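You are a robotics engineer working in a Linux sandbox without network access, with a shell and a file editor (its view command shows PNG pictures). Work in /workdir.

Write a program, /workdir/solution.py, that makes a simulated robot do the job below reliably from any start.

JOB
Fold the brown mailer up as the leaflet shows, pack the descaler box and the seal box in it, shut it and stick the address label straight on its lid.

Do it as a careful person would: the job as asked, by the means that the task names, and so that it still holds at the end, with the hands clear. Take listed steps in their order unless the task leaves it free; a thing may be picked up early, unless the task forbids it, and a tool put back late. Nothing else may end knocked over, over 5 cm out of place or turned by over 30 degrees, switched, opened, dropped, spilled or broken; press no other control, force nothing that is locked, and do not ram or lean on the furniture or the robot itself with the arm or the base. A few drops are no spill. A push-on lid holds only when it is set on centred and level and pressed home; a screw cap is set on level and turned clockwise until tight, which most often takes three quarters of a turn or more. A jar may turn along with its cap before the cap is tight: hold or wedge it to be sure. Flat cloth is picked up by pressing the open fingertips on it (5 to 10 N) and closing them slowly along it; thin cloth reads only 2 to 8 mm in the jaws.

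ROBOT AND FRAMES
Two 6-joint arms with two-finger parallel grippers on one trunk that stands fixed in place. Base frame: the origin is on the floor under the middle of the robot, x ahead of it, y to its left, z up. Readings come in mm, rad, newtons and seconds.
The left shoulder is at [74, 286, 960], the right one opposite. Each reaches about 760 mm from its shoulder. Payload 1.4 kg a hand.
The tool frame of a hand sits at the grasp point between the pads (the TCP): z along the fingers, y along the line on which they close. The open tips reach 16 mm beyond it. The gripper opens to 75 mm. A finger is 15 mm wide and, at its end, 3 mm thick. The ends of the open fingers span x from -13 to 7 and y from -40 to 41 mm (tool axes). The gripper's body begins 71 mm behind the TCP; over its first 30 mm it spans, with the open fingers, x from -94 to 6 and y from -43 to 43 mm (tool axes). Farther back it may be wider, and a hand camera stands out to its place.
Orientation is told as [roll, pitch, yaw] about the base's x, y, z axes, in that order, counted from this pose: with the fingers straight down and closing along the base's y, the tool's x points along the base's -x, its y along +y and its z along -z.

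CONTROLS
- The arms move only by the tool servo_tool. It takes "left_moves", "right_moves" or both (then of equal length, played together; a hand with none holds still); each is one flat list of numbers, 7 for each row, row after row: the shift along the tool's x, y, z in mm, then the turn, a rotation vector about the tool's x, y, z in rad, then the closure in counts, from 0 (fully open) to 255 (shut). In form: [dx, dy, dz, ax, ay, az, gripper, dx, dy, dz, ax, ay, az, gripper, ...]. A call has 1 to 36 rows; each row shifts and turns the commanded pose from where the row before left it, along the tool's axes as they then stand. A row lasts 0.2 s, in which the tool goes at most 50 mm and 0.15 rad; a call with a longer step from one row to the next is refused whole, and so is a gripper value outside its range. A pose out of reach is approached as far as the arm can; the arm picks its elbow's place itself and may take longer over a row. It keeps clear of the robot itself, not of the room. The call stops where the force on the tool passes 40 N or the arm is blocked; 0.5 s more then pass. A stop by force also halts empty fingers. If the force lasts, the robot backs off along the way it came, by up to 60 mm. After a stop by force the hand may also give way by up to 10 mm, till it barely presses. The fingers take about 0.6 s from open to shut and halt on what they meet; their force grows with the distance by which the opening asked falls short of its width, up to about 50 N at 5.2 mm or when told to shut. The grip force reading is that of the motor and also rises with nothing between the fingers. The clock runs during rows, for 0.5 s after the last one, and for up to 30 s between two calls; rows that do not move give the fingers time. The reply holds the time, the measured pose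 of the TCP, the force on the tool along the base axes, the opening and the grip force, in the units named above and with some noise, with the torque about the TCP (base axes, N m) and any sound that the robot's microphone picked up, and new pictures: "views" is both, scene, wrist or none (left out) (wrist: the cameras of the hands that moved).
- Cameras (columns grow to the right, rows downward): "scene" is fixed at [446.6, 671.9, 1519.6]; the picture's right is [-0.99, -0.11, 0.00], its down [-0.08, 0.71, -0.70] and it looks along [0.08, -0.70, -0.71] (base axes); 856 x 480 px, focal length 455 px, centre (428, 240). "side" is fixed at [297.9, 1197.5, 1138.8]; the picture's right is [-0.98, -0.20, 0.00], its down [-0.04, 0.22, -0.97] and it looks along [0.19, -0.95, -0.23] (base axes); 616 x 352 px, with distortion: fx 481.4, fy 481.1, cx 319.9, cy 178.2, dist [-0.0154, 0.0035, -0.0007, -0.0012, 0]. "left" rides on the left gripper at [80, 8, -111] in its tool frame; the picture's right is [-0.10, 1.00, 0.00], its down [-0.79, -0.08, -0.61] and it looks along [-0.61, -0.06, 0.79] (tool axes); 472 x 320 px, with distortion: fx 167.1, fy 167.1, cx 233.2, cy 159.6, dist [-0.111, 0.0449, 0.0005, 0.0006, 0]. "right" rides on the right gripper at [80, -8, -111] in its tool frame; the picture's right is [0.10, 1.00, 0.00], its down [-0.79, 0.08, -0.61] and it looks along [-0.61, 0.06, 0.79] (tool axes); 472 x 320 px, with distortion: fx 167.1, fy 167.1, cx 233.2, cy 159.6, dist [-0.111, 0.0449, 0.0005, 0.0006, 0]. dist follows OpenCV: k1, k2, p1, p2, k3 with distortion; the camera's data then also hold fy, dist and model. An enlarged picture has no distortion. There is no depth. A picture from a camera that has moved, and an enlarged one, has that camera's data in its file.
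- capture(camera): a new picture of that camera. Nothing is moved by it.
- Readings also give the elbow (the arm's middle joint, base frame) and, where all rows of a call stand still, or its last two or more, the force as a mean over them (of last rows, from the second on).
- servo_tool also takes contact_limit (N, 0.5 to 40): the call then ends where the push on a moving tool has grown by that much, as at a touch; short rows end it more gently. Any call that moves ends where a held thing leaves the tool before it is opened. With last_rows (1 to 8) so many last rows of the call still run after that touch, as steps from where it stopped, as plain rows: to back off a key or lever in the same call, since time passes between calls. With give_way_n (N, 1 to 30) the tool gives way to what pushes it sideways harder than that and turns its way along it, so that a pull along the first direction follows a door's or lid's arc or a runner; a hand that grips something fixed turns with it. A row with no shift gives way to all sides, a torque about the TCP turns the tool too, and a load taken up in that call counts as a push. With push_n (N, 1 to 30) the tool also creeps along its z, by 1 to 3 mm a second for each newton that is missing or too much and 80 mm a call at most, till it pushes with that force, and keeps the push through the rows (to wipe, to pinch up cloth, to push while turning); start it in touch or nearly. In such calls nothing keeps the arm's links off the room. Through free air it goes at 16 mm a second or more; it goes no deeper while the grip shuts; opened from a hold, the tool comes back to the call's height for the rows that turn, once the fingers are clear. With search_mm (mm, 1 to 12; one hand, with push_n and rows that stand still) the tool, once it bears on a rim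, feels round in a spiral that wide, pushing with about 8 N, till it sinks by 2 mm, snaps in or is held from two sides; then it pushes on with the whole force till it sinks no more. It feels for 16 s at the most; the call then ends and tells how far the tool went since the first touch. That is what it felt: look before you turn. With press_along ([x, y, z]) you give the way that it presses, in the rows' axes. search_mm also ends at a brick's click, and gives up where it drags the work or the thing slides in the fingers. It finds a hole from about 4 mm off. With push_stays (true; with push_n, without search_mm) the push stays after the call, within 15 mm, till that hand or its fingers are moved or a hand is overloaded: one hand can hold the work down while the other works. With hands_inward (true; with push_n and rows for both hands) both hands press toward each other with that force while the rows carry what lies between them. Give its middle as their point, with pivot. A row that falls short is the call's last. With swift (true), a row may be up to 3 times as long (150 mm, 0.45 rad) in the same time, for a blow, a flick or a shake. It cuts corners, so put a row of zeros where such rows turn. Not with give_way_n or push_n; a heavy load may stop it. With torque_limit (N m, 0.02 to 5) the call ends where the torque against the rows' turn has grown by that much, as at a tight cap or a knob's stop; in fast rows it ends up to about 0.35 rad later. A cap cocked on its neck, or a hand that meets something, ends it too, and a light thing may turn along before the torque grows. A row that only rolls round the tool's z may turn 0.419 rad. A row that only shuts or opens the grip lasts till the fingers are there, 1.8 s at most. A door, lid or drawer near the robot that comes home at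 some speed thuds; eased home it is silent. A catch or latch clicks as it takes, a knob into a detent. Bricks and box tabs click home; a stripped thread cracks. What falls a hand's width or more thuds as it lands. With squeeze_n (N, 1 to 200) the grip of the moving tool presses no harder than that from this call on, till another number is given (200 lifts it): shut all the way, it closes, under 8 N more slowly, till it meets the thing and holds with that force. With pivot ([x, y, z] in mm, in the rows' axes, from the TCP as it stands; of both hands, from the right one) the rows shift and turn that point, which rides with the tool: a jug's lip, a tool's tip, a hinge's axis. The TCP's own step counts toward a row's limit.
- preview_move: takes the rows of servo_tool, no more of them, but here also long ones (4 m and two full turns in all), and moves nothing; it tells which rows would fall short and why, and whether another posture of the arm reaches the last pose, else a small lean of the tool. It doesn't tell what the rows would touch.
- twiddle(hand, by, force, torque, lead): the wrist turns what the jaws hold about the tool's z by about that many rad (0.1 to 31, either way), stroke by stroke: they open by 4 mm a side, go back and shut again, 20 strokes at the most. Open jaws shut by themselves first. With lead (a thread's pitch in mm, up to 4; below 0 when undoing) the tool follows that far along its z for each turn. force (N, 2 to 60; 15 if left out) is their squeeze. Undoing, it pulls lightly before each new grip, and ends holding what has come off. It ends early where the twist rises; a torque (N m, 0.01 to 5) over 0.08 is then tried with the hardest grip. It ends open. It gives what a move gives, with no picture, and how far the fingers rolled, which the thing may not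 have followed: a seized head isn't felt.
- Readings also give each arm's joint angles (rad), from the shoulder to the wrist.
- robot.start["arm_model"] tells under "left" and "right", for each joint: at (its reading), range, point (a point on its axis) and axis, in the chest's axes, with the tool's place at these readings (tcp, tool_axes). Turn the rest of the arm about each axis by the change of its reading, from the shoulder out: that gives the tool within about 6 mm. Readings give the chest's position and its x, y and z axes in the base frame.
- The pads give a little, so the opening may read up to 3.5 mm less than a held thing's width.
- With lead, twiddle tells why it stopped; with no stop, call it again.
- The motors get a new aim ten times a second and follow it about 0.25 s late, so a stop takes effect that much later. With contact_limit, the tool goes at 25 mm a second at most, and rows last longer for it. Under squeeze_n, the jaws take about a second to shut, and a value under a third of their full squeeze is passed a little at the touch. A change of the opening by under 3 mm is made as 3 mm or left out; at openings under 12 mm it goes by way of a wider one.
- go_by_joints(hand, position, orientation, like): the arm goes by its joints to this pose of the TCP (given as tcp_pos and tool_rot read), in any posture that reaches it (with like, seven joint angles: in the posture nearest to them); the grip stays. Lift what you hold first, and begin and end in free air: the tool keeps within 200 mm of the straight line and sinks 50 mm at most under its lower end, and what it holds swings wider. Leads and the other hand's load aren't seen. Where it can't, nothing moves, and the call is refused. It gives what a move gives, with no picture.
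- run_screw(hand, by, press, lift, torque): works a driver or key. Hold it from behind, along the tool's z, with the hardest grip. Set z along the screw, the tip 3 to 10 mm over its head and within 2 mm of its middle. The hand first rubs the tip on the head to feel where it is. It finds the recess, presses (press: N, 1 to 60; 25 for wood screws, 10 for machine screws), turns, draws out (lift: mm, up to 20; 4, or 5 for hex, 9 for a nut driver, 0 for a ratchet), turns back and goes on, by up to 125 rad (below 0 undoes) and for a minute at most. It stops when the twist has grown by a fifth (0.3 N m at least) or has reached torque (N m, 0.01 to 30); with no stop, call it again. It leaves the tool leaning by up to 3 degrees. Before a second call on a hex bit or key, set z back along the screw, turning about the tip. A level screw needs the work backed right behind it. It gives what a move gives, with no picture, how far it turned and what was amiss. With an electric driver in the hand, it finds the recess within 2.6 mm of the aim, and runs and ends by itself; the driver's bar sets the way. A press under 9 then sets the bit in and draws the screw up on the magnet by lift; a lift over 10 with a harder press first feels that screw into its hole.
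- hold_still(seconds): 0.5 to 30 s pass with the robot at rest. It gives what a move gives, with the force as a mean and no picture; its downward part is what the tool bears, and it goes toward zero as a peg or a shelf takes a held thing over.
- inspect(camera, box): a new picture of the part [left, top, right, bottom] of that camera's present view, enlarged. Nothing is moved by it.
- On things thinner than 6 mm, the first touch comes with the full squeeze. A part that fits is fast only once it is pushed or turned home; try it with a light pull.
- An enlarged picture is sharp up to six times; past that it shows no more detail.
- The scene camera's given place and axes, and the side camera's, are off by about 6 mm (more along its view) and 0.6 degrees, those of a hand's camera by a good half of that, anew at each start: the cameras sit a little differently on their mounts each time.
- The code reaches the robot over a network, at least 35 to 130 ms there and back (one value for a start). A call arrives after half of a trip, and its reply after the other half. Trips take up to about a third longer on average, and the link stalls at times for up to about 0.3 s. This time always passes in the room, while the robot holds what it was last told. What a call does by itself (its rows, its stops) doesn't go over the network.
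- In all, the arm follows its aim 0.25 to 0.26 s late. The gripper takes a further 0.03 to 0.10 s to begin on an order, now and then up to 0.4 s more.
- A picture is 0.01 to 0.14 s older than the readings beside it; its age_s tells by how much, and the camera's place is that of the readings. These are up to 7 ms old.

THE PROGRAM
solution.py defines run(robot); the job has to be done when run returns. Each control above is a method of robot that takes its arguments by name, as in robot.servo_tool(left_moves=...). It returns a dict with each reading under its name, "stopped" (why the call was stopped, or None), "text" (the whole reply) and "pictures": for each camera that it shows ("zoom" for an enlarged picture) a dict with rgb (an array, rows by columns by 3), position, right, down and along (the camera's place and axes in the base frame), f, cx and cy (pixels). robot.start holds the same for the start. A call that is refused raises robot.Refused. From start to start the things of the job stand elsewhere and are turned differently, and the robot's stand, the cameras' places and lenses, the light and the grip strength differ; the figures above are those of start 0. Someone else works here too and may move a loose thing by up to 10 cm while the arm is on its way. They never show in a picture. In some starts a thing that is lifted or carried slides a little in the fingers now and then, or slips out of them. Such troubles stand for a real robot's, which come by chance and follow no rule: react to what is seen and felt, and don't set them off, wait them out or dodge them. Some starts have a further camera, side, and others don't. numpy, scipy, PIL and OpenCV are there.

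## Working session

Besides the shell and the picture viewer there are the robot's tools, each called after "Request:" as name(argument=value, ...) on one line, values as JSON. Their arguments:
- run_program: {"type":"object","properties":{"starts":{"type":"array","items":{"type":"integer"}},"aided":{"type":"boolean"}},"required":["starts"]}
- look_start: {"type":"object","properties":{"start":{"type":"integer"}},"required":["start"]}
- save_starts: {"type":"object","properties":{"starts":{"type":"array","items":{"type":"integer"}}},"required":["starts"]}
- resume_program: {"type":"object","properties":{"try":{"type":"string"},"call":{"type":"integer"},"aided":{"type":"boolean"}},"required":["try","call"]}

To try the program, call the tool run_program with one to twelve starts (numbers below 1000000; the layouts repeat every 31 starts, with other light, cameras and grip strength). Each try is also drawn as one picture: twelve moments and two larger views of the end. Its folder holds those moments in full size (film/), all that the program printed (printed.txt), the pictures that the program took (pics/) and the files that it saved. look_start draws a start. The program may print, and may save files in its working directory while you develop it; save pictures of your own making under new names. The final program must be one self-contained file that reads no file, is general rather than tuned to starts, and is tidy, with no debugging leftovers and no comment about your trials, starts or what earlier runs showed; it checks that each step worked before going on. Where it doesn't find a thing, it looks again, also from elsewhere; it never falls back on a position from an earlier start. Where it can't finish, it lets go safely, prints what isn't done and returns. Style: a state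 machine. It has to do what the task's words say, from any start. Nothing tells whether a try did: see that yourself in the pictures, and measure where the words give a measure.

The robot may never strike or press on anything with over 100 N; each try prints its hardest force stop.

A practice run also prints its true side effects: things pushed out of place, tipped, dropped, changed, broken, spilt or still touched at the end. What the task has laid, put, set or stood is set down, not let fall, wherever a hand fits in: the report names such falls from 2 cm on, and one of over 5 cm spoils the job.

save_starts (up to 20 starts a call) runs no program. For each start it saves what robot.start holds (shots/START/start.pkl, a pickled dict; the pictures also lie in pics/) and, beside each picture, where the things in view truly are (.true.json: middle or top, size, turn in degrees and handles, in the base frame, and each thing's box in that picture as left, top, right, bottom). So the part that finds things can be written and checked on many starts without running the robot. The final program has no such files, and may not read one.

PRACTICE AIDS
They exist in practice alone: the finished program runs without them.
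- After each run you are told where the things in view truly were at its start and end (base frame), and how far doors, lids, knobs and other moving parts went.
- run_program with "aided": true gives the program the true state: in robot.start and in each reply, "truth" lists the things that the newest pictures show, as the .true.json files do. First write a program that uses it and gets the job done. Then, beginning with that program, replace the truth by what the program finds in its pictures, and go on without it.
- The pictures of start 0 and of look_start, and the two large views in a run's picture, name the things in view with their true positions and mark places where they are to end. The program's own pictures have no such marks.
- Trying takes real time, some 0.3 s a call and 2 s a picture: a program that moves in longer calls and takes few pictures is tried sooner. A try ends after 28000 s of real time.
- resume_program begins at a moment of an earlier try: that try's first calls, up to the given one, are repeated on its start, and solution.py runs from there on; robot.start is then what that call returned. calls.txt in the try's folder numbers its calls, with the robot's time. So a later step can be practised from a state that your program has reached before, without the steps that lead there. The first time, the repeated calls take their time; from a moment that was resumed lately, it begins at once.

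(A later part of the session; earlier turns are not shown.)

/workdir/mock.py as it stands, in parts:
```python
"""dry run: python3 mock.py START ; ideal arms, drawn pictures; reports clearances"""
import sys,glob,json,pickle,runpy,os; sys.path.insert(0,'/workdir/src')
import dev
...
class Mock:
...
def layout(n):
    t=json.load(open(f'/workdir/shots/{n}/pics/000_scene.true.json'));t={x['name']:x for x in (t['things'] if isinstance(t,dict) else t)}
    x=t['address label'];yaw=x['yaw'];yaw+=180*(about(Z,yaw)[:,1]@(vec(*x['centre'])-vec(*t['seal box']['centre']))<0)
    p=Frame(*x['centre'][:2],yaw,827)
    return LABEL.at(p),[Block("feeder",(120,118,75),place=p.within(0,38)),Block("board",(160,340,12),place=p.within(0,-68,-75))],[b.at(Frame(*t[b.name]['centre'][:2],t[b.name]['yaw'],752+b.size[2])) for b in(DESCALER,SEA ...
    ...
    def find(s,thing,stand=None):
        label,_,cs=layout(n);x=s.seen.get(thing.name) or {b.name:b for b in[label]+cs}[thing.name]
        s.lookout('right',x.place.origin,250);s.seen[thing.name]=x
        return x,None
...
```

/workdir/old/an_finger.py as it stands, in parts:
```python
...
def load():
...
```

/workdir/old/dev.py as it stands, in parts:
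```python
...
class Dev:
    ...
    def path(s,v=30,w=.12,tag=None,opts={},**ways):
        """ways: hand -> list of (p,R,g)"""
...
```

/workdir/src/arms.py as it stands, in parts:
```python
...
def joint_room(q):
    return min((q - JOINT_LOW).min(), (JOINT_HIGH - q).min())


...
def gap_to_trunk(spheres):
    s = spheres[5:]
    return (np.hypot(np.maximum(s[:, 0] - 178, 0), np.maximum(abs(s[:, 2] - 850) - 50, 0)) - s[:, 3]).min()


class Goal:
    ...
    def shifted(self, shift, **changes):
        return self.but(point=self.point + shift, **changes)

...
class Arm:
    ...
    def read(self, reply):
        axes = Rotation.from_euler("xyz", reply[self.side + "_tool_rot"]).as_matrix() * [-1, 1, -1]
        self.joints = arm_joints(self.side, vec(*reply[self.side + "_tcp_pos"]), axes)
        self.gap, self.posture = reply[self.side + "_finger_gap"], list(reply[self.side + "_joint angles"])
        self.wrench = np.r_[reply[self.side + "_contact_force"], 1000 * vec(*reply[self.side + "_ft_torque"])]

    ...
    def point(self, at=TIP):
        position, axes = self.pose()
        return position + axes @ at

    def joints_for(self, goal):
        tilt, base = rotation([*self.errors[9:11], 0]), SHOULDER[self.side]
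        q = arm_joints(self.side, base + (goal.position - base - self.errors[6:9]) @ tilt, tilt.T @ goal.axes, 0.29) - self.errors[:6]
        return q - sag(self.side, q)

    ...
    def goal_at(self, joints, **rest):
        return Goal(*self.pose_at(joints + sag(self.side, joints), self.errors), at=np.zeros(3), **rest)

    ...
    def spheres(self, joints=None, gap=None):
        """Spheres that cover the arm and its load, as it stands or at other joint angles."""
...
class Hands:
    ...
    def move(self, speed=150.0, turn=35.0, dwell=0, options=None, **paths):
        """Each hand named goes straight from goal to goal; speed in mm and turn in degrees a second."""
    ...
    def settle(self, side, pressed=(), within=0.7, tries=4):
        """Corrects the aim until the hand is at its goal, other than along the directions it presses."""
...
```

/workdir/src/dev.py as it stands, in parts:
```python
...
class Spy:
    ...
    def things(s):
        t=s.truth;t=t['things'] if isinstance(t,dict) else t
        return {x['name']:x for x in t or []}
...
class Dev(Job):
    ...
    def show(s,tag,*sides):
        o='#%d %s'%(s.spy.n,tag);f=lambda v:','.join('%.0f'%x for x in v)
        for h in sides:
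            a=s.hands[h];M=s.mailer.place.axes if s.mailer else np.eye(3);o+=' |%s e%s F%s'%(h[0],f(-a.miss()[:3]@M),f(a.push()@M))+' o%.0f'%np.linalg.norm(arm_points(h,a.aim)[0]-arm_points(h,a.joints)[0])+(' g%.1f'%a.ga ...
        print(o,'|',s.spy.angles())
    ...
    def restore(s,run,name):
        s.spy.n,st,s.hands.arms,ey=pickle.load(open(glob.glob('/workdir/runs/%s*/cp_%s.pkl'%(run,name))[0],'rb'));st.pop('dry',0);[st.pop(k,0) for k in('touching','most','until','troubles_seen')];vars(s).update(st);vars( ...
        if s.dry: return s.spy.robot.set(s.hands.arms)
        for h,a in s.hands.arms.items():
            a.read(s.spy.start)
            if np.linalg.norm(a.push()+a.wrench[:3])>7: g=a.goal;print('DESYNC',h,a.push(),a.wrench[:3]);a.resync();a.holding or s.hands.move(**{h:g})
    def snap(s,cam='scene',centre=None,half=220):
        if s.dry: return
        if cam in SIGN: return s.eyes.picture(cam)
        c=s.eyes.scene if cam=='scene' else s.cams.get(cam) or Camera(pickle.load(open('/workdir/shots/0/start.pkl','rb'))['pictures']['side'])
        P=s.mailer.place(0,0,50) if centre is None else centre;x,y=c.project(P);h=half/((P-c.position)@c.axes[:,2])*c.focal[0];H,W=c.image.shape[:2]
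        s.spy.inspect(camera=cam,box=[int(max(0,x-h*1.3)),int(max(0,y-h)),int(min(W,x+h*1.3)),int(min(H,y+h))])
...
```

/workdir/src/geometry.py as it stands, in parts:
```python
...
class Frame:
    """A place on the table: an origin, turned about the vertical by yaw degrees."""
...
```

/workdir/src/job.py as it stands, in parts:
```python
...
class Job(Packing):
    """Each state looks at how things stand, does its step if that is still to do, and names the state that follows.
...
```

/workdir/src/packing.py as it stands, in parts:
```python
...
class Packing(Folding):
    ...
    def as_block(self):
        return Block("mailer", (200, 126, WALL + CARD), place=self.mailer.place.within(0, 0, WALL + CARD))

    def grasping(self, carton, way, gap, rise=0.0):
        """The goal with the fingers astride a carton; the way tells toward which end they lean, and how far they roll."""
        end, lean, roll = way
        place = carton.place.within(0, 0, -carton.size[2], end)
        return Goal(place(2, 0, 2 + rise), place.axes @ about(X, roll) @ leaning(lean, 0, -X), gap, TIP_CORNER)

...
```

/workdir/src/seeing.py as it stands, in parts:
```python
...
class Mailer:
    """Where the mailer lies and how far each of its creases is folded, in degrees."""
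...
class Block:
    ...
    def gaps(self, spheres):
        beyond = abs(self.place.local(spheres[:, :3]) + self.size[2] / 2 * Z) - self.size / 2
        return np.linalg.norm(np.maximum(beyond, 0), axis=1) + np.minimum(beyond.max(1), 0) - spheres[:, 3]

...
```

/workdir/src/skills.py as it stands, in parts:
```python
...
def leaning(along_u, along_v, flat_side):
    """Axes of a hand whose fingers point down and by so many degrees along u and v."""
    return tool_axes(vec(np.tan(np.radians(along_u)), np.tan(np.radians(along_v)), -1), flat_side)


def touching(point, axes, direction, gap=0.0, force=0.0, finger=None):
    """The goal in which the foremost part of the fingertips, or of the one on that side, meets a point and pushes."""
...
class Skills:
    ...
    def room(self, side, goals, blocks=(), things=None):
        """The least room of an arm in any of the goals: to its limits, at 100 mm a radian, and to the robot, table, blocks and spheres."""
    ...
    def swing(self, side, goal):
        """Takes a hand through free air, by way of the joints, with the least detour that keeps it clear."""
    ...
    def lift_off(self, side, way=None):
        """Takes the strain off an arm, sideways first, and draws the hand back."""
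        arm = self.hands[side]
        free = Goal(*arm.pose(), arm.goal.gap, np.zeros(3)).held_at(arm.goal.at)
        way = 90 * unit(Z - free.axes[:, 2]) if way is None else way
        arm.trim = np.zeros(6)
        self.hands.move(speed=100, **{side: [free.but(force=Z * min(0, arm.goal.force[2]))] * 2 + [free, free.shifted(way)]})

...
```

```bash
cd /workdir && cat > /tmp/gr.py <<'E'
import sys; sys.path.insert(0,'/workdir');sys.argv=['x']
src=open('/workdir/mock.py').read().split('def chain')[0];exec(src)
for n in (3,5,26,27,12,8):
    j=Job(Mock(n));j.mailer=Mailer(Frame(430,172,-55));label,j.fixtures,cs=layout(n)
    for i,c in enumerate(cs):
        blocks=j.fixtures+[j.as_block(),label]+cs[i+1:]
        print(n,c.name,c.place.origin[:2].round(),c.place.yaw)
        for sk in (0,10,20,30,40):
            print('   skew',sk,'  '.join('%d:%s'%(l,'%.0f(%d,%d)'%max((min(12,j.room('right',[j.grasping(c,(e+s*sk,l,ro),75,ri) for ri in(0,25,55,110)],blocks))-abs(ro)/50,e+s*sk,ro) for s in(-1,1) for e in(0,180) for ro in(0,-6,6,-11,11))) for l in(0,12,24,36,46,54)))
E
python3 /tmp/gr.py
```

```text
3 descaler box [ 651. -135.] 106.0
   skew 0 0:-40(0,-11)  12:-37(180,11)  24:-39(180,11)  36:-47(180,11)  46:-59(180,11)  54:-73(180,11)
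   skew 10 0:-31(10,-11)  12:-37(-10,-11)  24:-29(190,11)  36:-26(190,11)  46:-28(190,11)  54:-34(190,11)
   skew 20 0:-24(20,-11)  12:-40(-20,-11)  24:-21(200,11)  36:-8(200,11)  46:-2(200,11)  54:-4(-20,-11)
   skew 30 0:-20(150,11)  12:-43(-30,-11)  24:-16(210,11)  36:-11(210,6)  46:7(210,11)  54:6(210,6)
   skew 40 0:-36(140,11)  12:-48(-40,-11)  24:-13(220,11)  36:4(220,11)  46:12(220,6)  54:6(220,0)
3 seal box [ 570. -159.] 106.0
   skew 0 0:-5(0,0)  12:-3(180,0)  24:-5(180,0)  36:-11(180,11)  46:-9(0,-11)  54:-11(180,6)
   skew 10 0:-5(190,11)  12:-3(190,0)  24:-12(170,11)  36:-7(170,6)  46:-9(190,11)  54:-11(-10,-6)
   skew 20 0:-4(-20,-11)  12:-2(200,0)  24:-1(160,6)  36:-10(-20,0)  46:-7(200,-11)  54:-5(-20,11)
   skew 30 0:-1(150,6)  12:-2(210,0)  24:-6(210,-6)  36:-9(210,-11)  46:-8(-30,6)  54:-8(210,-11)
   skew 40 0:-3(-40,-11)  12:-1(-40,-11)  24:-4(220,-6)  36:-9(220,-11)  46:-11(220,-6)  54:-9(220,-11)
5 descaler box [674. -91.] 107.0
   skew 0 0:-73(180,11)  12:-72(0,-11)  24:-72(0,-11)  36:-79(0,-11)  46:-89(0,-11)  54:-100(0,-11)
   skew 10 0:-65(170,11)  12:-72(190,11)  24:-63(-10,-11)  36:-58(-10,-11)  46:-58(-10,-11)  54:-62(-10,-11)
   skew 20 0:-58(160,11)  12:-74(200,11)  24:-55(-20,-11)  36:-40(-20,-11)  46:-31(-20,-11)  54:-26(-20,-11)
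   skew 30 0:-54(30,-11)  12:-77(210,11)  24:-50(-30,-11)  36:-25(-30,-11)  46:-8(-30,-11)  54:-7(210,11)
   skew 40 0:-69(40,-11)  12:-82(220,11)  24:-47(-40,-11)  36:-14(-40,-11)  46:-5(-40,-11)  54:5(-40,-6)
5 seal box [ 593. -115.] 107.0
   skew 0 0:-5(0,-11)  12:-10(180,11)  24:-11(0,-6)  36:-4(180,11)  46:-6(0,-11)  54:-19(0,-11)
   skew 10 0:-3(170,6)  12:-10(-10,-11)  24:-5(190,6)  36:-5(190,6)  46:-9(190,6)  54:-11(-10,-6)
   skew 20 0:-11(200,11)  12:-6(-20,-11)  24:-12(200,11)  36:-1(-20,0)  46:-4(200,0)  54:-8(-20,6)
   skew 30 0:-7(150,6)  12:-6(-30,-11)  24:-9(-30,0)  36:-7(-30,6)  46:-5(-30,11)  54:-5(210,-11)
   skew 40 0:-17(40,-6)  12:-1(220,11)  24:-4(220,0)  36:-5(-40,11)  46:-11(-40,6)  54:-9(-40,11)
26 descaler box [ 313. -269.] -20.0
   skew 0 0:12(0,0)  12:12(0,-11)  24:-9(0,-11)  36:-26(0,-11)  46:-2(0,6)  54:-4(0,0)
   skew 10 0:12(10,0)  12:12(-10,0)  24:3(-10,-11)  36:-13(-10,-11)  46:-1(10,0)  54:-2(-10,6)
   skew 20 0:12(20,0)  12:12(-20,0)  24:12(-20,-6)  36:2(-20,-11)  46:-2(20,-6)  54:-1(-20,0)
   skew 30 0:12(30,0)  12:12(-30,0)  24:12(-30,0)  36:12(-30,0)  46:10(-30,-6)  54:6(-30,-6)
   skew 40 0:12(140,0)  12:12(-40,0)  24:12(-40,0)  36:12(-40,0)  46:12(-40,0)  54:6(-40,0)
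26 seal box [ 342. -189.] -20.0
   skew 0 0:4(0,11)  12:5(0,11)  24:3(0,11)  36:-4(0,11)  46:-7(0,6)  54:-3(0,6)
   skew 10 0:7(-10,11)  12:5(-10,11)  24:5(10,11)  36:-4(-10,11)  46:-6(-10,11)  54:-2(10,0)
   skew 20 0:11(-20,11)  12:7(-20,11)  24:3(20,11)  36:-7(-20,11)  46:-8(-20,6)  54:-7(-20,11)
   skew 30 0:12(-30,11)  12:9(-30,11)  24:1(30,11)  36:-5(30,11)  46:-8(-30,6)  54:-8(-30,11)
   skew 40 0:12(-40,0)  12:12(-40,11)  24:2(-40,11)  36:4(40,11)  46:-3(40,11)  54:-1(-40,11)
27 descaler box [ 237. -182.] -74.0
   skew 0 0:3(0,-11)  12:-1(0,-11)  24:-3(0,0)  36:-3(180,11)  46:4(180,11)  54:4(180,11)
   skew 10 0:8(10,-11)  12:1(10,-11)  24:-2(170,11)  36:0(170,11)  46:3(190,11)  54:-0(170,11)
   skew 20 0:1(20,-11)  12:-2(160,11)  24:-3(160,11)  36:-2(200,-6)  46:-1(20,-11)  54:-1(160,-11)
   skew 30 0:3(150,11)  12:-1(150,11)  24:-1(210,-11)  36:-4(150,-11)  46:-5(150,-6)  54:-1(30,-11)
   skew 40 0:7(140,11)  12:1(140,11)  24:-2(220,11)  36:-2(140,-6)  46:-6(140,0)  54:-4(140,6)
27 seal box [ 318. -158.] -74.0
   skew 0 0:4(180,-11)  12:5(0,11)  24:4(0,11)  36:1(180,-11)  46:4(180,-11)  54:3(180,-11)
   skew 10 0:7(190,-11)  12:5(190,-11)  24:5(10,11)  36:8(170,-11)  46:9(170,-11)  54:6(170,-6)
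   skew 20 0:7(200,-11)  12:7(200,-11)  24:3(20,11)  36:10(20,11)  46:12(160,-11)  54:6(160,-6)
   skew 30 0:5(210,-6)  12:9(210,-11)  24:1(150,-11)  36:11(150,-11)  46:12(150,-11)  54:6(150,0)
   skew 40 0:12(220,11)  12:-1(220,11)  24:0(140,-11)  36:11(140,-11)  46:12(140,-6)  54:6(140,0)
12 descaler box [ 547. -205.] -62.0
   skew 0 0:12(180,0)  12:12(180,-6)  24:12(0,0)  36:12(0,0)  46:12(0,0)  54:6(0,0)
   skew 10 0:12(170,-6)  12:12(10,0)  24:12(10,0)  36:12(10,0)  46:12(10,0)  54:6(10,0)
   skew 20 0:12(160,-6)  12:12(20,0)  24:12(20,0)  36:12(20,0)  46:12(20,0)  54:6(20,0)
   skew 30 0:12(150,-6)  12:12(30,0)  24:12(150,0)  36:12(150,0)  46:12(150,0)  54:6(30,0)
   skew 40 0:12(-40,0)  12:12(140,0)  24:12(140,0)  36:12(140,0)  46:12(140,0)  54:6(40,0)
12 seal box [ 621. -165.] -62.0
   skew 0 0:-13(180,-11)  12:-1(0,11)  24:-11(0,6)  36:-3(0,11)  46:4(0,11)  54:3(0,11)
   skew 10 0:-3(170,-11)  12:-4(-10,11)  24:-0(-10,11)  36:8(10,11)  46:10(10,11)  54:6(10,6)
   skew 20 0:-1(-20,11)  12:-4(-20,11)  24:3(20,11)  36:10(20,11)  46:12(20,11)  54:6(20,6)
   skew 30 0:-12(-30,11)  12:-2(150,-11)  24:2(30,11)  36:11(30,11)  46:12(30,11)  54:6(30,0)
   skew 40 0:-5(-40,6)  12:-5(140,-11)  24:1(40,11)  36:12(140,-11)  46:12(140,-6)  54:6(40,0)
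8 descaler box [635. -55.] 163.0
   skew 0 0:-67(0,-11)  12:-66(180,11)  24:-23(180,11)  36:-3(180,11)  46:12(180,6)  54:6(180,0)
   skew 10 0:-48(-10,-11)  12:-60(170,11)  24:-24(170,11)  36:6(190,11)  46:12(190,0)  54:6(190,0)
   skew 20 0:-32(-20,-11)  12:-55(160,11)  24:-27(160,11)  36:7(200,11)  46:12(200,0)  54:6(200,0)
   skew 30 0:-35(-30,-11)  12:-51(150,11)  24:-33(150,11)  36:0(210,11)  46:12(210,0)  54:6(210,0)
   skew 40 0:-43(-40,-11)  12:-49(140,11)  24:-41(140,11)  36:-8(220,0)  46:12(220,0)  54:6(220,0)
8 seal box [ 611. -137.] 163.0
   skew 0 0:-53(0,-6)  12:-21(180,11)  24:-12(180,0)  36:-5(180,-6)  46:5(180,-11)  54:4(180,-11)
   skew 10 0:-34(-10,-6)  12:-14(170,11)  24:-7(170,0)  36:-3(190,-11)  46:10(170,-11)  54:6(170,-6)
   skew 20 0:-15(-20,-6)  12:-8(160,11)  24:-6(200,-6)  36:-5(160,0)  46:-0(160,0)  54:6(160,-6)
   skew 30 0:-2(-30,-6)  12:-3(150,11)  24:-4(210,-11)  36:-3(150,0)  46:-6(150,6)  54:6(150,0)
   skew 40 0:-9(-40,-6)  12:-4(-40,-11)  24:-4(220,-6)  36:-8(140,11)  46:-1(140,6)  54:6(140,11)
```

```bash
cd /workdir && cat > /tmp/gr2.py <<'E'
import sys; sys.path.insert(0,'/workdir');sys.argv=['x']
src=open('/workdir/mock.py').read().split('def chain')[0];exec(src)
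def parts(j,g,blocks):
    arm=j.hands['right'];q=arm.joints_for(g);miss=np.linalg.norm(arm.goal_at(q).position-g.position);sp=arm.spheres(q,g.gap);th=sp[sp[:,3]>11]
    k=np.argmin(np.minimum(q-JOINT_LOW,JOINT_HIGH-q))
    return 'j%d %.2f m%.0f sw%.2f '%(k,joint_room(q),miss,np.sin(q[4]))+' '.join('%s%.0f'%(b.name[:2],b.gaps(th).min()) for b in blocks if b.gaps(th).min()<12)+' tr%.0f'%gap_to_trunk(sp)*(gap_to_trunk(sp)<25)
for n,i in ((3,1),(5,1),(27,0),(26,0),(26,1)):
    j=Job(Mock(n));j.mailer=Mailer(Frame(430,172,-55));label,j.fixtures,cs=layout(n);c=cs[i]
    blocks=j.fixtures+[j.as_block(),label]
    print(n,c.name,c.place.origin[:2].round(),c.place.yaw)
    for e in (0,180):
      for l in (26,38):
        for ro in (-11,0,11):
            print('  ',e,l,ro,' | '.join(parts(j,j.grasping(c,(e,l,ro),c.size[1]+20,ri),blocks) for ri in(0,55,110)))
E
python3 /tmp/gr2.py; python3 -c "
import pickle;s=pickle.load(open('/workdir/shots/0/start.pkl','rb'));print([ (j['range']) for j in s['arm_model']['right']['joints']] if 'joints' in s['arm_model']['right'] else s['arm_model']['right'])"
```

```text
3 seal box [ 570. -159.] 106.0
{'at': [-0.76934, 0.06807, 0.0, 1.69908, 1.36171, 1.58109, -0.76882], 'range': [[-2.58309, 3.01942], [-1.53589, 2.05949], [0.0, 0.0], [0.03491, 3.05433], [-1.53589, 1.53589], [0.03491, 3.10669], [-2.05949, 2.05949]], 'point': [[60.0, -300.0, -40.9], [74.4, -313.9, 0.0], [74.4, -313.9, 0.0], [87.3, -326.4, 263.4], [268.3, -501.7, 274.5], [297.4, -529.8, 201.0], [269.0, -502.9, 165.2]], 'axis': [[0.0, 0.0, 1.0], [0.6956, 0.7184, 0.0], [0.0, 0.0, 0.0], [0.6956, 0.7184, 0.0], [0.6956, 0.7184, 0.0], [-0.7183, 0.6956, -0.0128], [0.002, -0.0163, -0.9999]], 'slides': [False, False, False, False, False, False, False], 'tcp': [225.3, -505.0, 34.1], 'tool_axes':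 [[-1.0, 0.0005, -0.002], [0.0006, 0.9999, -0.0163], [0.002, -0.0163, -0.9999]]}Traceback (most recent call last):
  File "/tmp/gr2.py", line 14, in <module>
    print('  ',e,l,ro,' | '.join(parts(j,j.grasping(c,(e,l,ro),c.size[1]+20,ri),blocks) for ri in(0,55,110)))
                      ~~~~~~~~~~^^^^^^^^^^^^^^^^^^^^^^^^^^^^^^^^^^^^^^^^^^^^^^^^^^^^^^^^^^^^^^^^^^^^^^^^^^^^
  File "/tmp/gr2.py", line 14, in <genexpr>
    print('  ',e,l,ro,' | '.join(parts(j,j.grasping(c,(e,l,ro),c.size[1]+20,ri),blocks) for ri in(0,55,110)))
                                 ~~~~~^^^^^^^^^^^^^^^^^^^^^^^^^^^^^^^^^^^^^^^^^^^^^^^^^
  File "/tmp/gr2.py", line 6, in parts
    return 'j%d %.2f m%.0f sw%.2f '%(k,joint_room(q),miss,np.sin(q[4]))+' '.join('%s%.0f'%(b.name[:2],b.gaps(th).min()) for b in blocks if b.gaps(th).min()<12)+' tr%.0f'%gap_to_trunk(sp)*(gap_to_trunk(sp)<25)
                                                                                                                                                                ~~~~~~~~~~~~~~~~~~~~~~~~~~^^~~~~~~~~~~~~~~~~~~~~
TypeError: can't multiply sequence by non-int of type 'numpy.bool'
```

```bash
cd /workdir && grep -nE 'MARK (surveying|packing)|shove|grasp|close ' runs/095_start26/log.txt | cut -c1-170 | head -20; grep -n checkpoint runs/095_start26/log.txt | tail -8;  grep -n checkpoint runs/095_start27/log.txt | tail -5
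```

```text
135:#338 close 65 |r e0,5,2 F-3,1,-5 o21 | 394,237,741 y-79 B=89 F=90 lbe?-36 lfe=-1 LI?1 LT=1 LID?-7 rbe=90 rfe=90 RI=56 RO=90 RT=99 TF?1
136:#339 close 74 |r e0,6,2 F-2,1,-5 o21 | 394,238,741 y-79 B=89 F=90 lbe?-36 lfe=-1 LI?1 LT=1 LID?-7 rbe=89 rfe=89 RI=80 RO=90 RT=84 TF?1
137:#340 close 82 |r e-1,6,3 F-2,1,-5 o21 | 394,238,741 y-79 B=89 F=89 lbe?-36 lfe=-1 LI?1 LT=1 LID?-7 rbe=90 rfe=90 RI=98 RO=90 RT=72 TF?1
191:#443 close 65 |l e-1,2,-1 F1,-3,2 o12 | 410,214,742 y-86 B=89 F?86 lbe=90 lfe=90 LI=56 LO=90 LT=99 LID?-7 rbe=89 rfe=89 RI=94 RO=90 RT=86 TF?1
192:#444 close 74 |l e-1,2,-1 F1,-3,3 o12 | 410,213,742 y-86 B=89 F?86 lbe=90 lfe=90 LI=81 LO=90 LT=83 LID?-7 rbe=89 rfe=89 RI=94 RO=90 RT=86 TF?1
193:#445 close 82 |l e-1,2,-0 F1,-3,2 o13 | 410,213,741 y-86 B?89 F=86 lbe=89 lfe=89 LI=99 LO=90 LT=72 LID?-7 rbe=89 rfe=89 RI=93 RO=90 RT=86 TF?1
206:#480 MARK surveying t708 | 431,166,741 y-55 B=89 F?89 lbe=89 lfe=89 LI=96 LO=89 LT=83 LID=-7 rbe?89 rfe?89 RI?93 RO?89 RT?86 TF=1
209:#486    close 0.88 0.99 [375.6 -91.6 827. ] -19.5 true [375.0, -97.0, 827.0] -20.0
211:#492    close 0.86 0.74 [ 344.3 -184.9  770. ] -19.1 true [342.0, -189.0, 761.0] -20.0
212:#492 MARK packing_descaler t736 | 431,166,741 y-55 B?89 F?89 lbe=89 lfe=89 LI=96 LO=89 LT=83 LID?-7 rbe?89 rfe=89 RI?93 RO=89 RT=86 TF?1
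215:#498    close 0.81 0.99 [ 315.2 -267.2  772. ] -20.0 true [313.0, -269.0, 762.0] -20.0
216:#498 grasp -5 (0, 44, 11)
217:#498 shove [0. 0. 0.] -30 room 33
218:#504 MARK packing_descaler t757 | 431,166,741 y-55 B?89 F?89 lbe=89 lfe=89 LI=96 LO=89 LT=83 LID=-7 rbe?89 rfe=89 RI?93 RO?89 RT?86 TF=1
220:#507    close 0.81 0.99 [ 314.8 -267.1  772. ] -19.8 true [313.0, -269.0, 762.0] -20.0
221:#507 grasp -5 (0, 44, 11)
222:#507 shove [0. 0. 0.] -30 room 33
223:#517 MARK packing_descaler t782 | 431,166,741 y-55 B?89 F?89 lbe=89 lfe=89 LI=96 LO=89 LT=83 LID=-7 rbe?89 rfe=89 RI?93 RO?89 RT?86 TF=1
225:#520    close 0.81 1.00 [ 314.8 -266.2  772. ] -19.8 true [313.0, -269.0, 762.0] -20.0
226:#520 grasp -5 (0, 44, 11)
224:checkpoint packing_descaler3 call 517
229:checkpoint packing_descaler4 call 530
234:checkpoint packing_descaler5 call 542
239:checkpoint packing_descaler6 call 555
244:checkpoint packing_descaler7 call 564
249:checkpoint packing_descaler8 call 577
254:checkpoint packing_descaler9 call 586
259:checkpoint packing_descaler10 call 595
218:checkpoint placing_for_packing call 497
222:checkpoint surveying call 516
228:checkpoint packing_descaler call 528
239:checkpoint packing_descaler2 call 547
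249:checkpoint packing_descaler3 call 567
```

```bash
cd /workdir && sed -i "s/\*(gap_to_trunk(sp)<25)/*int(gap_to_trunk(sp)<25)/" /tmp/gr2.py && python3 /tmp/gr2.py
```

```text
3 seal box [ 570. -159.] 106.0
   0 26 -11 j5 0.40 m0 sw0.89 fe1 ad-13 | j5 0.40 m0 sw0.89  | j3 0.36 m0 sw0.89 
   0 26 0 j2 0.04 m5 sw0.90 fe11 ad-13 | j2 0.04 m14 sw0.90  | j3 0.01 m28 sw0.90 
   0 26 11 j2 0.04 m53 sw0.90 fe-20 ad-13 | j3 -0.05 m61 sw0.90  | j3 -0.15 m73 sw0.90 
   0 38 -11 j5 0.30 m0 sw0.77 fe2 ad-11 | j5 0.30 m0 sw0.77 ad9 | j3 0.24 m0 sw0.77 
   0 38 0 j2 0.04 m13 sw0.79 fe2 ad-10 | j2 0.04 m21 sw0.79  | j3 -0.04 m34 sw0.79 
   0 38 11 j3 -0.00 m59 sw0.81 fe-26 ad-12 | j3 -0.10 m65 sw0.81  | j3 -0.19 m76 sw0.81 
   180 26 -11 j2 0.04 m52 sw0.90 fe-19 ad-13 | j3 -0.05 m60 sw0.90  | j3 -0.14 m72 sw0.90 
   180 26 0 j2 0.04 m4 sw0.90 ad-12 | j2 0.04 m12 sw0.90  | j3 0.02 m26 sw0.90 
   180 26 11 j5 0.43 m0 sw0.89 fe1 ad-13 | j5 0.43 m0 sw0.89  | j3 0.37 m0 sw0.89 
   180 38 -11 j3 0.01 m57 sw0.80 fe-24 ad-12 | j3 -0.09 m63 sw0.80  | j3 -0.18 m74 sw0.80 
   180 38 0 j2 0.04 m11 sw0.79 fe5 ad-10 | j2 0.04 m18 sw0.79  | j3 -0.03 m31 sw0.79 
   180 38 11 j5 0.32 m0 sw0.78 fe2 ad-11 | j5 0.32 m0 sw0.78 ad9 | j3 0.27 m0 sw0.78 
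5 seal box [ 593. -115.] 107.0
   0 26 -11 j2 0.29 m0 sw0.90 fe2 ad-13 | j2 0.15 m0 sw0.90  | j2 0.04 m9 sw0.90 
   0 26 0 j2 0.04 m36 sw0.90 fe-19 ad-11 | j2 0.04 m45 sw0.90  | j2 0.04 m58 sw0.90 
   0 26 11 j2 0.04 m85 sw0.90 fe-33 ad-15 | j3 -0.02 m92 sw0.90 ad4 | j3 -0.11 m104 sw0.90 
   0 38 -11 j2 0.16 m0 sw0.78 fe2 ad-11 | j2 0.04 m2 sw0.78 ad9 | j2 0.04 m15 sw0.78 
   0 38 0 j2 0.04 m42 sw0.79 fe-25 ad-12 | j2 0.04 m49 sw0.79 fe9 ad9 | j3 0.01 m61 sw0.79 
   0 38 11 j3 0.04 m88 sw0.80 fe-35 ad-11 | j3 -0.06 m94 sw0.80 fe11 ad1 | j3 -0.14 m105 sw0.80 
   180 26 -11 j3 0.04 m90 sw0.91 fe-33 ad-15 | j3 -0.05 m97 sw0.91 ad0 | j3 -0.14 m109 sw0.91 
   180 26 0 j2 0.04 m42 sw0.90 fe-20 ad-11 | j2 0.04 m50 sw0.90 fe12 ad12 | j3 0.02 m63 sw0.90 
   180 26 11 j2 0.20 m0 sw0.89 fe2 ad-13 | j2 0.04 m1 sw0.89  | j2 0.04 m15 sw0.89 
   180 38 -11 j3 -0.01 m96 sw0.81 fe-36 ad-15 | j3 -0.10 m102 sw0.81 fe10 ad-5 | j3 -0.19 m113 sw0.81 
   180 38 0 j2 0.04 m51 sw0.79 fe-27 ad-13 | j2 0.04 m58 sw0.79 fe8 ad8 | j3 -0.04 m70 sw0.79 
   180 38 11 j2 0.04 m5 sw0.77 fe-2 ad-10 | j2 0.04 m12 sw0.77 ad7 | j2 0.04 m25 sw0.77 
27 descaler box [ 237. -182.] -74.0
   0 26 -11 j5 0.08 m0 sw0.94  tr6 | j5 0.08 m0 sw0.94  tr6 | j5 0.08 m0 sw0.94  tr15
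   0 26 0 j5 -0.00 m0 sw0.92  tr-7 | j5 -0.00 m0 sw0.92  tr-7 | j5 -0.00 m0 sw0.92  tr8
   0 26 11 j5 -0.10 m0 sw0.88  tr-15 | j5 -0.10 m0 sw0.88  tr-15 | j5 -0.10 m0 sw0.88  tr-4
   0 38 -11 j5 -0.09 m0 sw0.89  tr1 | j5 -0.09 m0 sw0.89  tr1 | j5 -0.09 m0 sw0.89  tr13
   0 38 0 j5 -0.21 m0 sw0.86  tr-12 | j5 -0.21 m0 sw0.86  tr-12 | j5 -0.21 m0 sw0.86  tr4
   0 38 11 j5 -0.36 m0 sw0.82  tr-15 | j5 -0.36 m0 sw0.82  tr-15 | j5 -0.36 m0 sw0.82  tr-8
   180 26 -11 j2 0.21 m0 sw0.92  tr-17 | j2 0.32 m0 sw0.92  tr-15 | j2 0.49 m0 sw0.92  tr-1
   180 26 0 j2 0.41 m0 sw0.90  tr-15 | j2 0.51 m0 sw0.90  tr-7 | j2 0.65 m0 sw0.90  tr7
   180 26 11 j2 0.62 m0 sw0.89  tr3 | j5 0.64 m0 sw0.89  tr11 | j3 0.50 m0 sw0.89  tr17
   180 38 -11 j2 0.23 m0 sw0.78  tr-15 | j2 0.33 m0 sw0.78  tr-15 | j5 0.44 m0 sw0.78  tr1
   180 38 0 j2 0.42 m0 sw0.79  tr-11 | j5 0.45 m0 sw0.79  tr-2 | j5 0.45 m0 sw0.79  tr9
   180 38 11 j5 0.46 m0 sw0.79  tr11 | j5 0.46 m0 sw0.79  tr16 | j5 0.46 m0 sw0.79  tr17
26 descaler box [ 313. -269.] -20.0
   0 26 -11 j2 0.52 m0 sw0.91  tr-2 | j2 0.60 m0 sw0.91  tr-2 | j2 0.73 m0 sw0.91 
   0 26 0 j2 0.40 m0 sw0.97  tr-7 | j2 0.49 m0 sw0.97  tr-7 | j2 0.63 m0 sw0.97 
   0 26 11 j2 0.30 m0 sw1.00  tr-13 | j2 0.40 m0 sw1.00  tr-13 | j2 0.54 m0 sw1.00 
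   0 38 -11 j2 0.34 m0 sw0.84  tr-18 | j2 0.42 m0 sw0.84  tr-18 | j2 0.55 m0 sw0.84  tr-2
   0 38 0 j2 0.21 m0 sw0.93  tr-21 | j2 0.30 m0 sw0.93  tr-21 | j2 0.45 m0 sw0.93  tr-2
   0 38 11 j2 0.11 m0 sw0.99  tr-22 | j2 0.20 m0 sw0.99  tr-22 | j2 0.36 m0 sw0.99  tr-3
   180 26 -11 j5 -0.89 m0 sw0.96  | j5 -0.89 m0 sw0.96  | j5 -0.89 m0 sw0.96 
   180 26 0 j5 -0.70 m0 sw0.98  | j5 -0.70 m0 sw0.98  | j5 -0.70 m0 sw0.98 
   180 26 11 j5 -0.53 m0 sw1.00  | j5 -0.53 m0 sw1.00  | j5 -0.53 m0 sw1.00 
   180 38 -11 j5 -0.98 m0 sw0.95  | j5 -0.98 m0 sw0.95  | j5 -0.98 m0 sw0.95 
   180 38 0 j5 -0.79 m0 sw0.97  | j5 -0.79 m0 sw0.97  | j5 -0.79 m0 sw0.97 
   180 38 11 j5 -0.60 m0 sw0.99  | j5 -0.60 m0 sw0.99  | j5 -0.60 m0 sw0.99 
26 seal box [ 342. -189.] -20.0
   0 26 -11 j2 0.81 m0 sw0.89 fe1 ad-13 | j2 0.88 m0 sw0.89  | j3 0.78 m0 sw0.89 
   0 26 0 j2 0.64 m0 sw0.95 ad-9 tr22 | j2 0.72 m0 sw0.95  tr22 | j2 0.84 m0 sw0.95 
   0 26 11 j2 0.49 m0 sw0.99 ad7 tr16 | j2 0.57 m0 sw0.99  tr16 | j2 0.70 m0 sw0.99 
   0 38 -11 j2 0.66 m0 sw0.80 fe1 ad-11 tr11 | j2 0.72 m0 sw0.80 ad9 tr11 | j2 0.83 m0 sw0.80  tr16
   0 38 0 j2 0.49 m0 sw0.87 ad-6 tr8 | j2 0.56 m0 sw0.87  tr8 | j2 0.68 m0 sw0.87  tr14
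   0 38 11 j2 0.34 m0 sw0.94 ad5 tr4 | j2 0.41 m0 sw0.94  tr4 | j2 0.53 m0 sw0.94  tr11
   180 26 -11 j5 -0.62 m0 sw0.92 ad7 | j5 -0.62 m0 sw0.92  | j5 -0.62 m0 sw0.92 
   180 26 0 j5 -0.48 m0 sw0.96 ad-8 | j5 -0.48 m0 sw0.96  | j5 -0.48 m0 sw0.96 
   180 26 11 j5 -0.34 m0 sw0.99 fe1 ad-13 | j5 -0.34 m0 sw0.99  | j5 -0.34 m0 sw0.99 
   180 38 -11 j5 -0.76 m0 sw0.90 ad6 | j5 -0.76 m0 sw0.90  | j5 -0.76 m0 sw0.90 
   180 38 0 j5 -0.59 m0 sw0.94 ad-6 | j5 -0.59 m0 sw0.94  | j5 -0.59 m0 sw0.94 
   180 38 11 j5 -0.44 m0 sw0.96 fe2 ad-11 | j5 -0.44 m0 sw0.96 ad9 | j5 -0.44 m0 sw0.96 
```

```bash
cd /workdir && cat > solution.py <<'E'
import sys; sys.path.insert(0,'/workdir/src')
from dev import *
@quietly
def run(d):
    d.restore('095_start26','packing_descaler');d.touching=tuple(PANELS);d.most=1
    hands,arm=d.hands,d.hands['right']
    c,_=d.find(DESCALER);p=c.place
    def truth(tag):
        d.snap(centre=p.origin,half=150);print(tag,d.spy.things()['descaler box'],arm.point().round())
    for force,lean,gap,way in ((5,0,0,-Y),(9,15,0,-Y*.7+X*.7),(7,15,24,X)):
        axes=p.axes@leaning(lean,0,-X);way=p.axes@way
        g=touching(p.origin,axes,-Z,gap,force);free=g.but(force=(0,0,0))
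        d.swing('right',free.shifted(60*Z));hands.move(right=free.shifted(6*Z));hands.settle('right',within=2);hands.move(speed=30,right=g);truth('pinned')
        hands.move(speed=40,right=g.shifted(18*way,force=g.force+0.6*force*way));d.show('drag','right');truth('dragged')
        d.lift_off('right',60*Z)
        c,_=d.find(DESCALER);p=c.place
E
```

```text
(no output)
```

Request:
resume_program(try="095_start26", call=492, aided=true)

```text
start 26: the program ran to its end; ended at 792 s after 41 calls; force stops 0; side effects: none; picture: runs/099_start26/film.png
truly, at the start (base frame, mm): brown mailer middle [346.0, 263.0, 741.0], turned -36.0 degrees; descaler box middle [313.0, -269.0, 762.0], turned -20.0 degrees; brown mailer inside top [349.0, 266.0, 743.0], turned -36.0 degrees; seal box middle [342.0, -189.0, 761.0], turned -20.0 degrees; address label middle [375.0, -97.0, 827.0], turned -20.0 degrees; label feeder middle [388.0, -61.0, 789.0], turned -20.0 degrees; service pack board middle [352.0, -161.0, 746.0], turned -20.0 degrees; brown mailer front wall middle [291.0, 188.0, 741.0], turned to 0.0 degrees (shut 90.0, open 0.0); brown mailer right front ear middle [390.0, 117.0, 741.0], turned to -0.0 degrees (shut 90.0, open 0.0); brown mailer right outer wall middle [451.0, 186.0, 741.0], turned to 0.0 degrees (shut 90.0, open 0.0); brown mailer left front ear middle [194.0, 262.0, 741.0], turned to -0.0 degrees (shut 90.0, open 0.0); brown mailer right wall top middle [479.0, 165.0, 741.0], turned to 0.0 degrees (shut 90.0, open 0.0); brown mailer left outer wall middle [242.0, 340.0, 741.0], turned to 0.0 degrees (shut 90.0, open 0.0); brown mailer right inner wall middle [507.0, 145.0, 741.0], turned to 0.0 degrees (shut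 90.0, open 0.0); brown mailer back wall middle [402.0, 338.0, 741.0], turned to -0.0 degrees (shut 90.0, open 0.0); brown mailer left wall top middle [214.0, 361.0, 741.0], turned to 0.0 degrees (shut 90.0, open 0.0)
truly, at the end (base frame, mm): brown mailer middle [431.0, 166.0, 741.0], turned -55.0 degrees; descaler box middle [326.0, -283.0, 762.0], turned -23.0 degrees; brown mailer inside top [434.0, 168.0, 743.0], turned -55.0 degrees; seal box middle [342.0, -189.0, 761.0], turned -20.0 degrees; address label middle [375.0, -97.0, 827.0], turned -20.0 degrees; service pack board middle [352.0, -161.0, 746.0], turned -20.0 degrees; label feeder middle [388.0, -61.0, 789.0], turned -20.0 degrees; brown mailer left lid wing middle [426.0, 298.0, 865.0], turned to 0.0 degrees (shut 90.0, open 0.0); brown mailer left wall top middle [376.0, 244.0, 805.0], turned to 83.0 degrees (shut 90.0, open 0.0); brown mailer left outer wall middle [374.0, 246.0, 773.0], turned to 89.6 degrees (shut 90.0, open 0.0); brown mailer left back ear middle [404.0, 264.0, 772.0], turned to 89.5 degrees (shut 90.0, open 0.0); brown mailer left inner wall middle [378.0, 241.0, 774.0], turned to 96.3 degrees (shut 90.0, open 0.0); brown mailer left front ear middle [348.0, 224.0, 772.0], turned to 89.5 degrees (shut 90.0, open 0.0); brown mailer tuck flap middle [500.0, 215.0, 951.0], turned to 1.0 degrees (shut 90.0, open 0.0); brown mailer lid middle [489.0, 207.0, 864.0], turned to -7.9 degrees (shut 90.0, open 0.0); brown mailer right front ear middle [458.0, 68.0, 772.0], turned to 89.5 degrees (shut 90.0, open 0.0)
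truly, parts that move: brown mailer front wall turns from 90 (shut) to 0 (open) degrees: 0 at the start, 0 to 137.9 on the way, 89.1 at the end; brown mailer right front ear turns from 90 (shut) to 0 (open) degrees: -0 at the start, -5.7 to 153.6 on the way, 89.5 at the end; brown mailer right outer wall turns from 90 (shut) to 0 (open) degrees: 0 at the start, 0 to 90.4 on the way, 89.6 at the end; brown mailer left front ear turns from 90 (shut) to 0 (open) degrees: -0 at the start, -5.7 to 145.4 on the way, 89.5 at the end; brown mailer right wall top turns from 90 (shut) to 0 (open) degrees: 0 at the start, 0 to 99.5 on the way, 86.3 at the end; brown mailer left outer wall turns from 90 (shut) to 0 (open) degrees: 0 at the start, 0 to 90.4 on the way, 89.6 at the end; brown mailer right inner wall turns from 90 (shut) to 0 (open) degrees: 0 at the start, 0 to 106.1 on the way, 93 at the end; brown mailer back wall turns from 90 (shut) to 0 (open) degrees: -0 at the start, -0 to 162.2 on the way, 89.1 at the end
reached
packing_descaler
```

```bash
cd /workdir && cut -c1-200 runs/099_start26/log.txt
```

```text
#495 descaler box from (480, -220): 0.86 [ 316. -266.  772.] -18
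#498    close 0.81 1.00 [ 315.1 -267.1  772. ] -19.9 true [313.0, -269.0, 762.0] -20.0
pinned {'name': 'descaler box', 'centre': [313.0, -269.0, 762.0], 'size': [90.0, 50.0, 20.0], 'yaw': -20.0, 'tilt': 0, 'foot_top_z': [752.0, 772.0]} [ 315. -269.  774.]
#505 drag |r e-0,2,2 F2,-3,-7 o19 | 431,166,741 y-55 lbe=89 lfe=89 LI=96 LO=89 LT=83 LID=-7 rfe=89 RO?89 RT?86 TF=1
dragged {'name': 'descaler box', 'centre': [312.0, -273.0, 762.0], 'size': [90.0, 50.0, 20.0], 'yaw': -22.0, 'tilt': 0, 'foot_top_z': [752.0, 772.0]} [ 311. -283.  774.]
#510    close 0.81 1.00 [ 314.1 -271.1  772. ] -21.7 true [312.0, -273.0, 762.0] -22.0
pinned {'name': 'descaler box', 'centre': [312.0, -273.0, 762.0], 'size': [90.0, 50.0, 20.0], 'yaw': -22.0, 'tilt': 0, 'foot_top_z': [752.0, 772.0]} [ 317. -275.  776.]
#516 drag |r e-12,-1,2 F8,-1,-18 o33 | 431,166,741 y-55 lbe=89 lfe=89 LI=96 LO=89 LT=83 LID=-7 rfe=89 RO?89 RT?86 TF=1
dragged {'name': 'descaler box', 'centre': [315.0, -279.0, 762.0], 'size': [90.0, 50.0, 20.0], 'yaw': -22.0, 'tilt': 0, 'foot_top_z': [752.0, 772.0]} [ 319. -281.  775.]
#521    close 0.81 0.99 [ 317.  -277.5  772. ] -21.8 true [315.0, -279.0, 762.0] -22.0
pinned {'name': 'descaler box', 'centre': [315.0, -279.0, 762.0], 'size': [90.0, 50.0, 20.0], 'yaw': -22.0, 'tilt': 0, 'foot_top_z': [752.0, 772.0]} [ 315. -279.  776.]
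#528 drag |r e11,12,4 F2,2,-7 o10 | 431,166,741 y-55 lbe=89 lfe=89 LI=96 LO=89 LT=83 LID?-7 rfe=89 RO=89 RT?86 TF=1
dragged {'name': 'descaler box', 'centre': [326.0, -283.0, 762.0], 'size': [90.0, 50.0, 20.0], 'yaw': -23.0, 'tilt': 0, 'foot_top_z': [752.0, 772.0]} [ 356. -289.  778.]
#533    close 0.81 1.00 [ 327.6 -280.3  772. ] -22.6 true [326.0, -283.0, 762.0] -23.0
```

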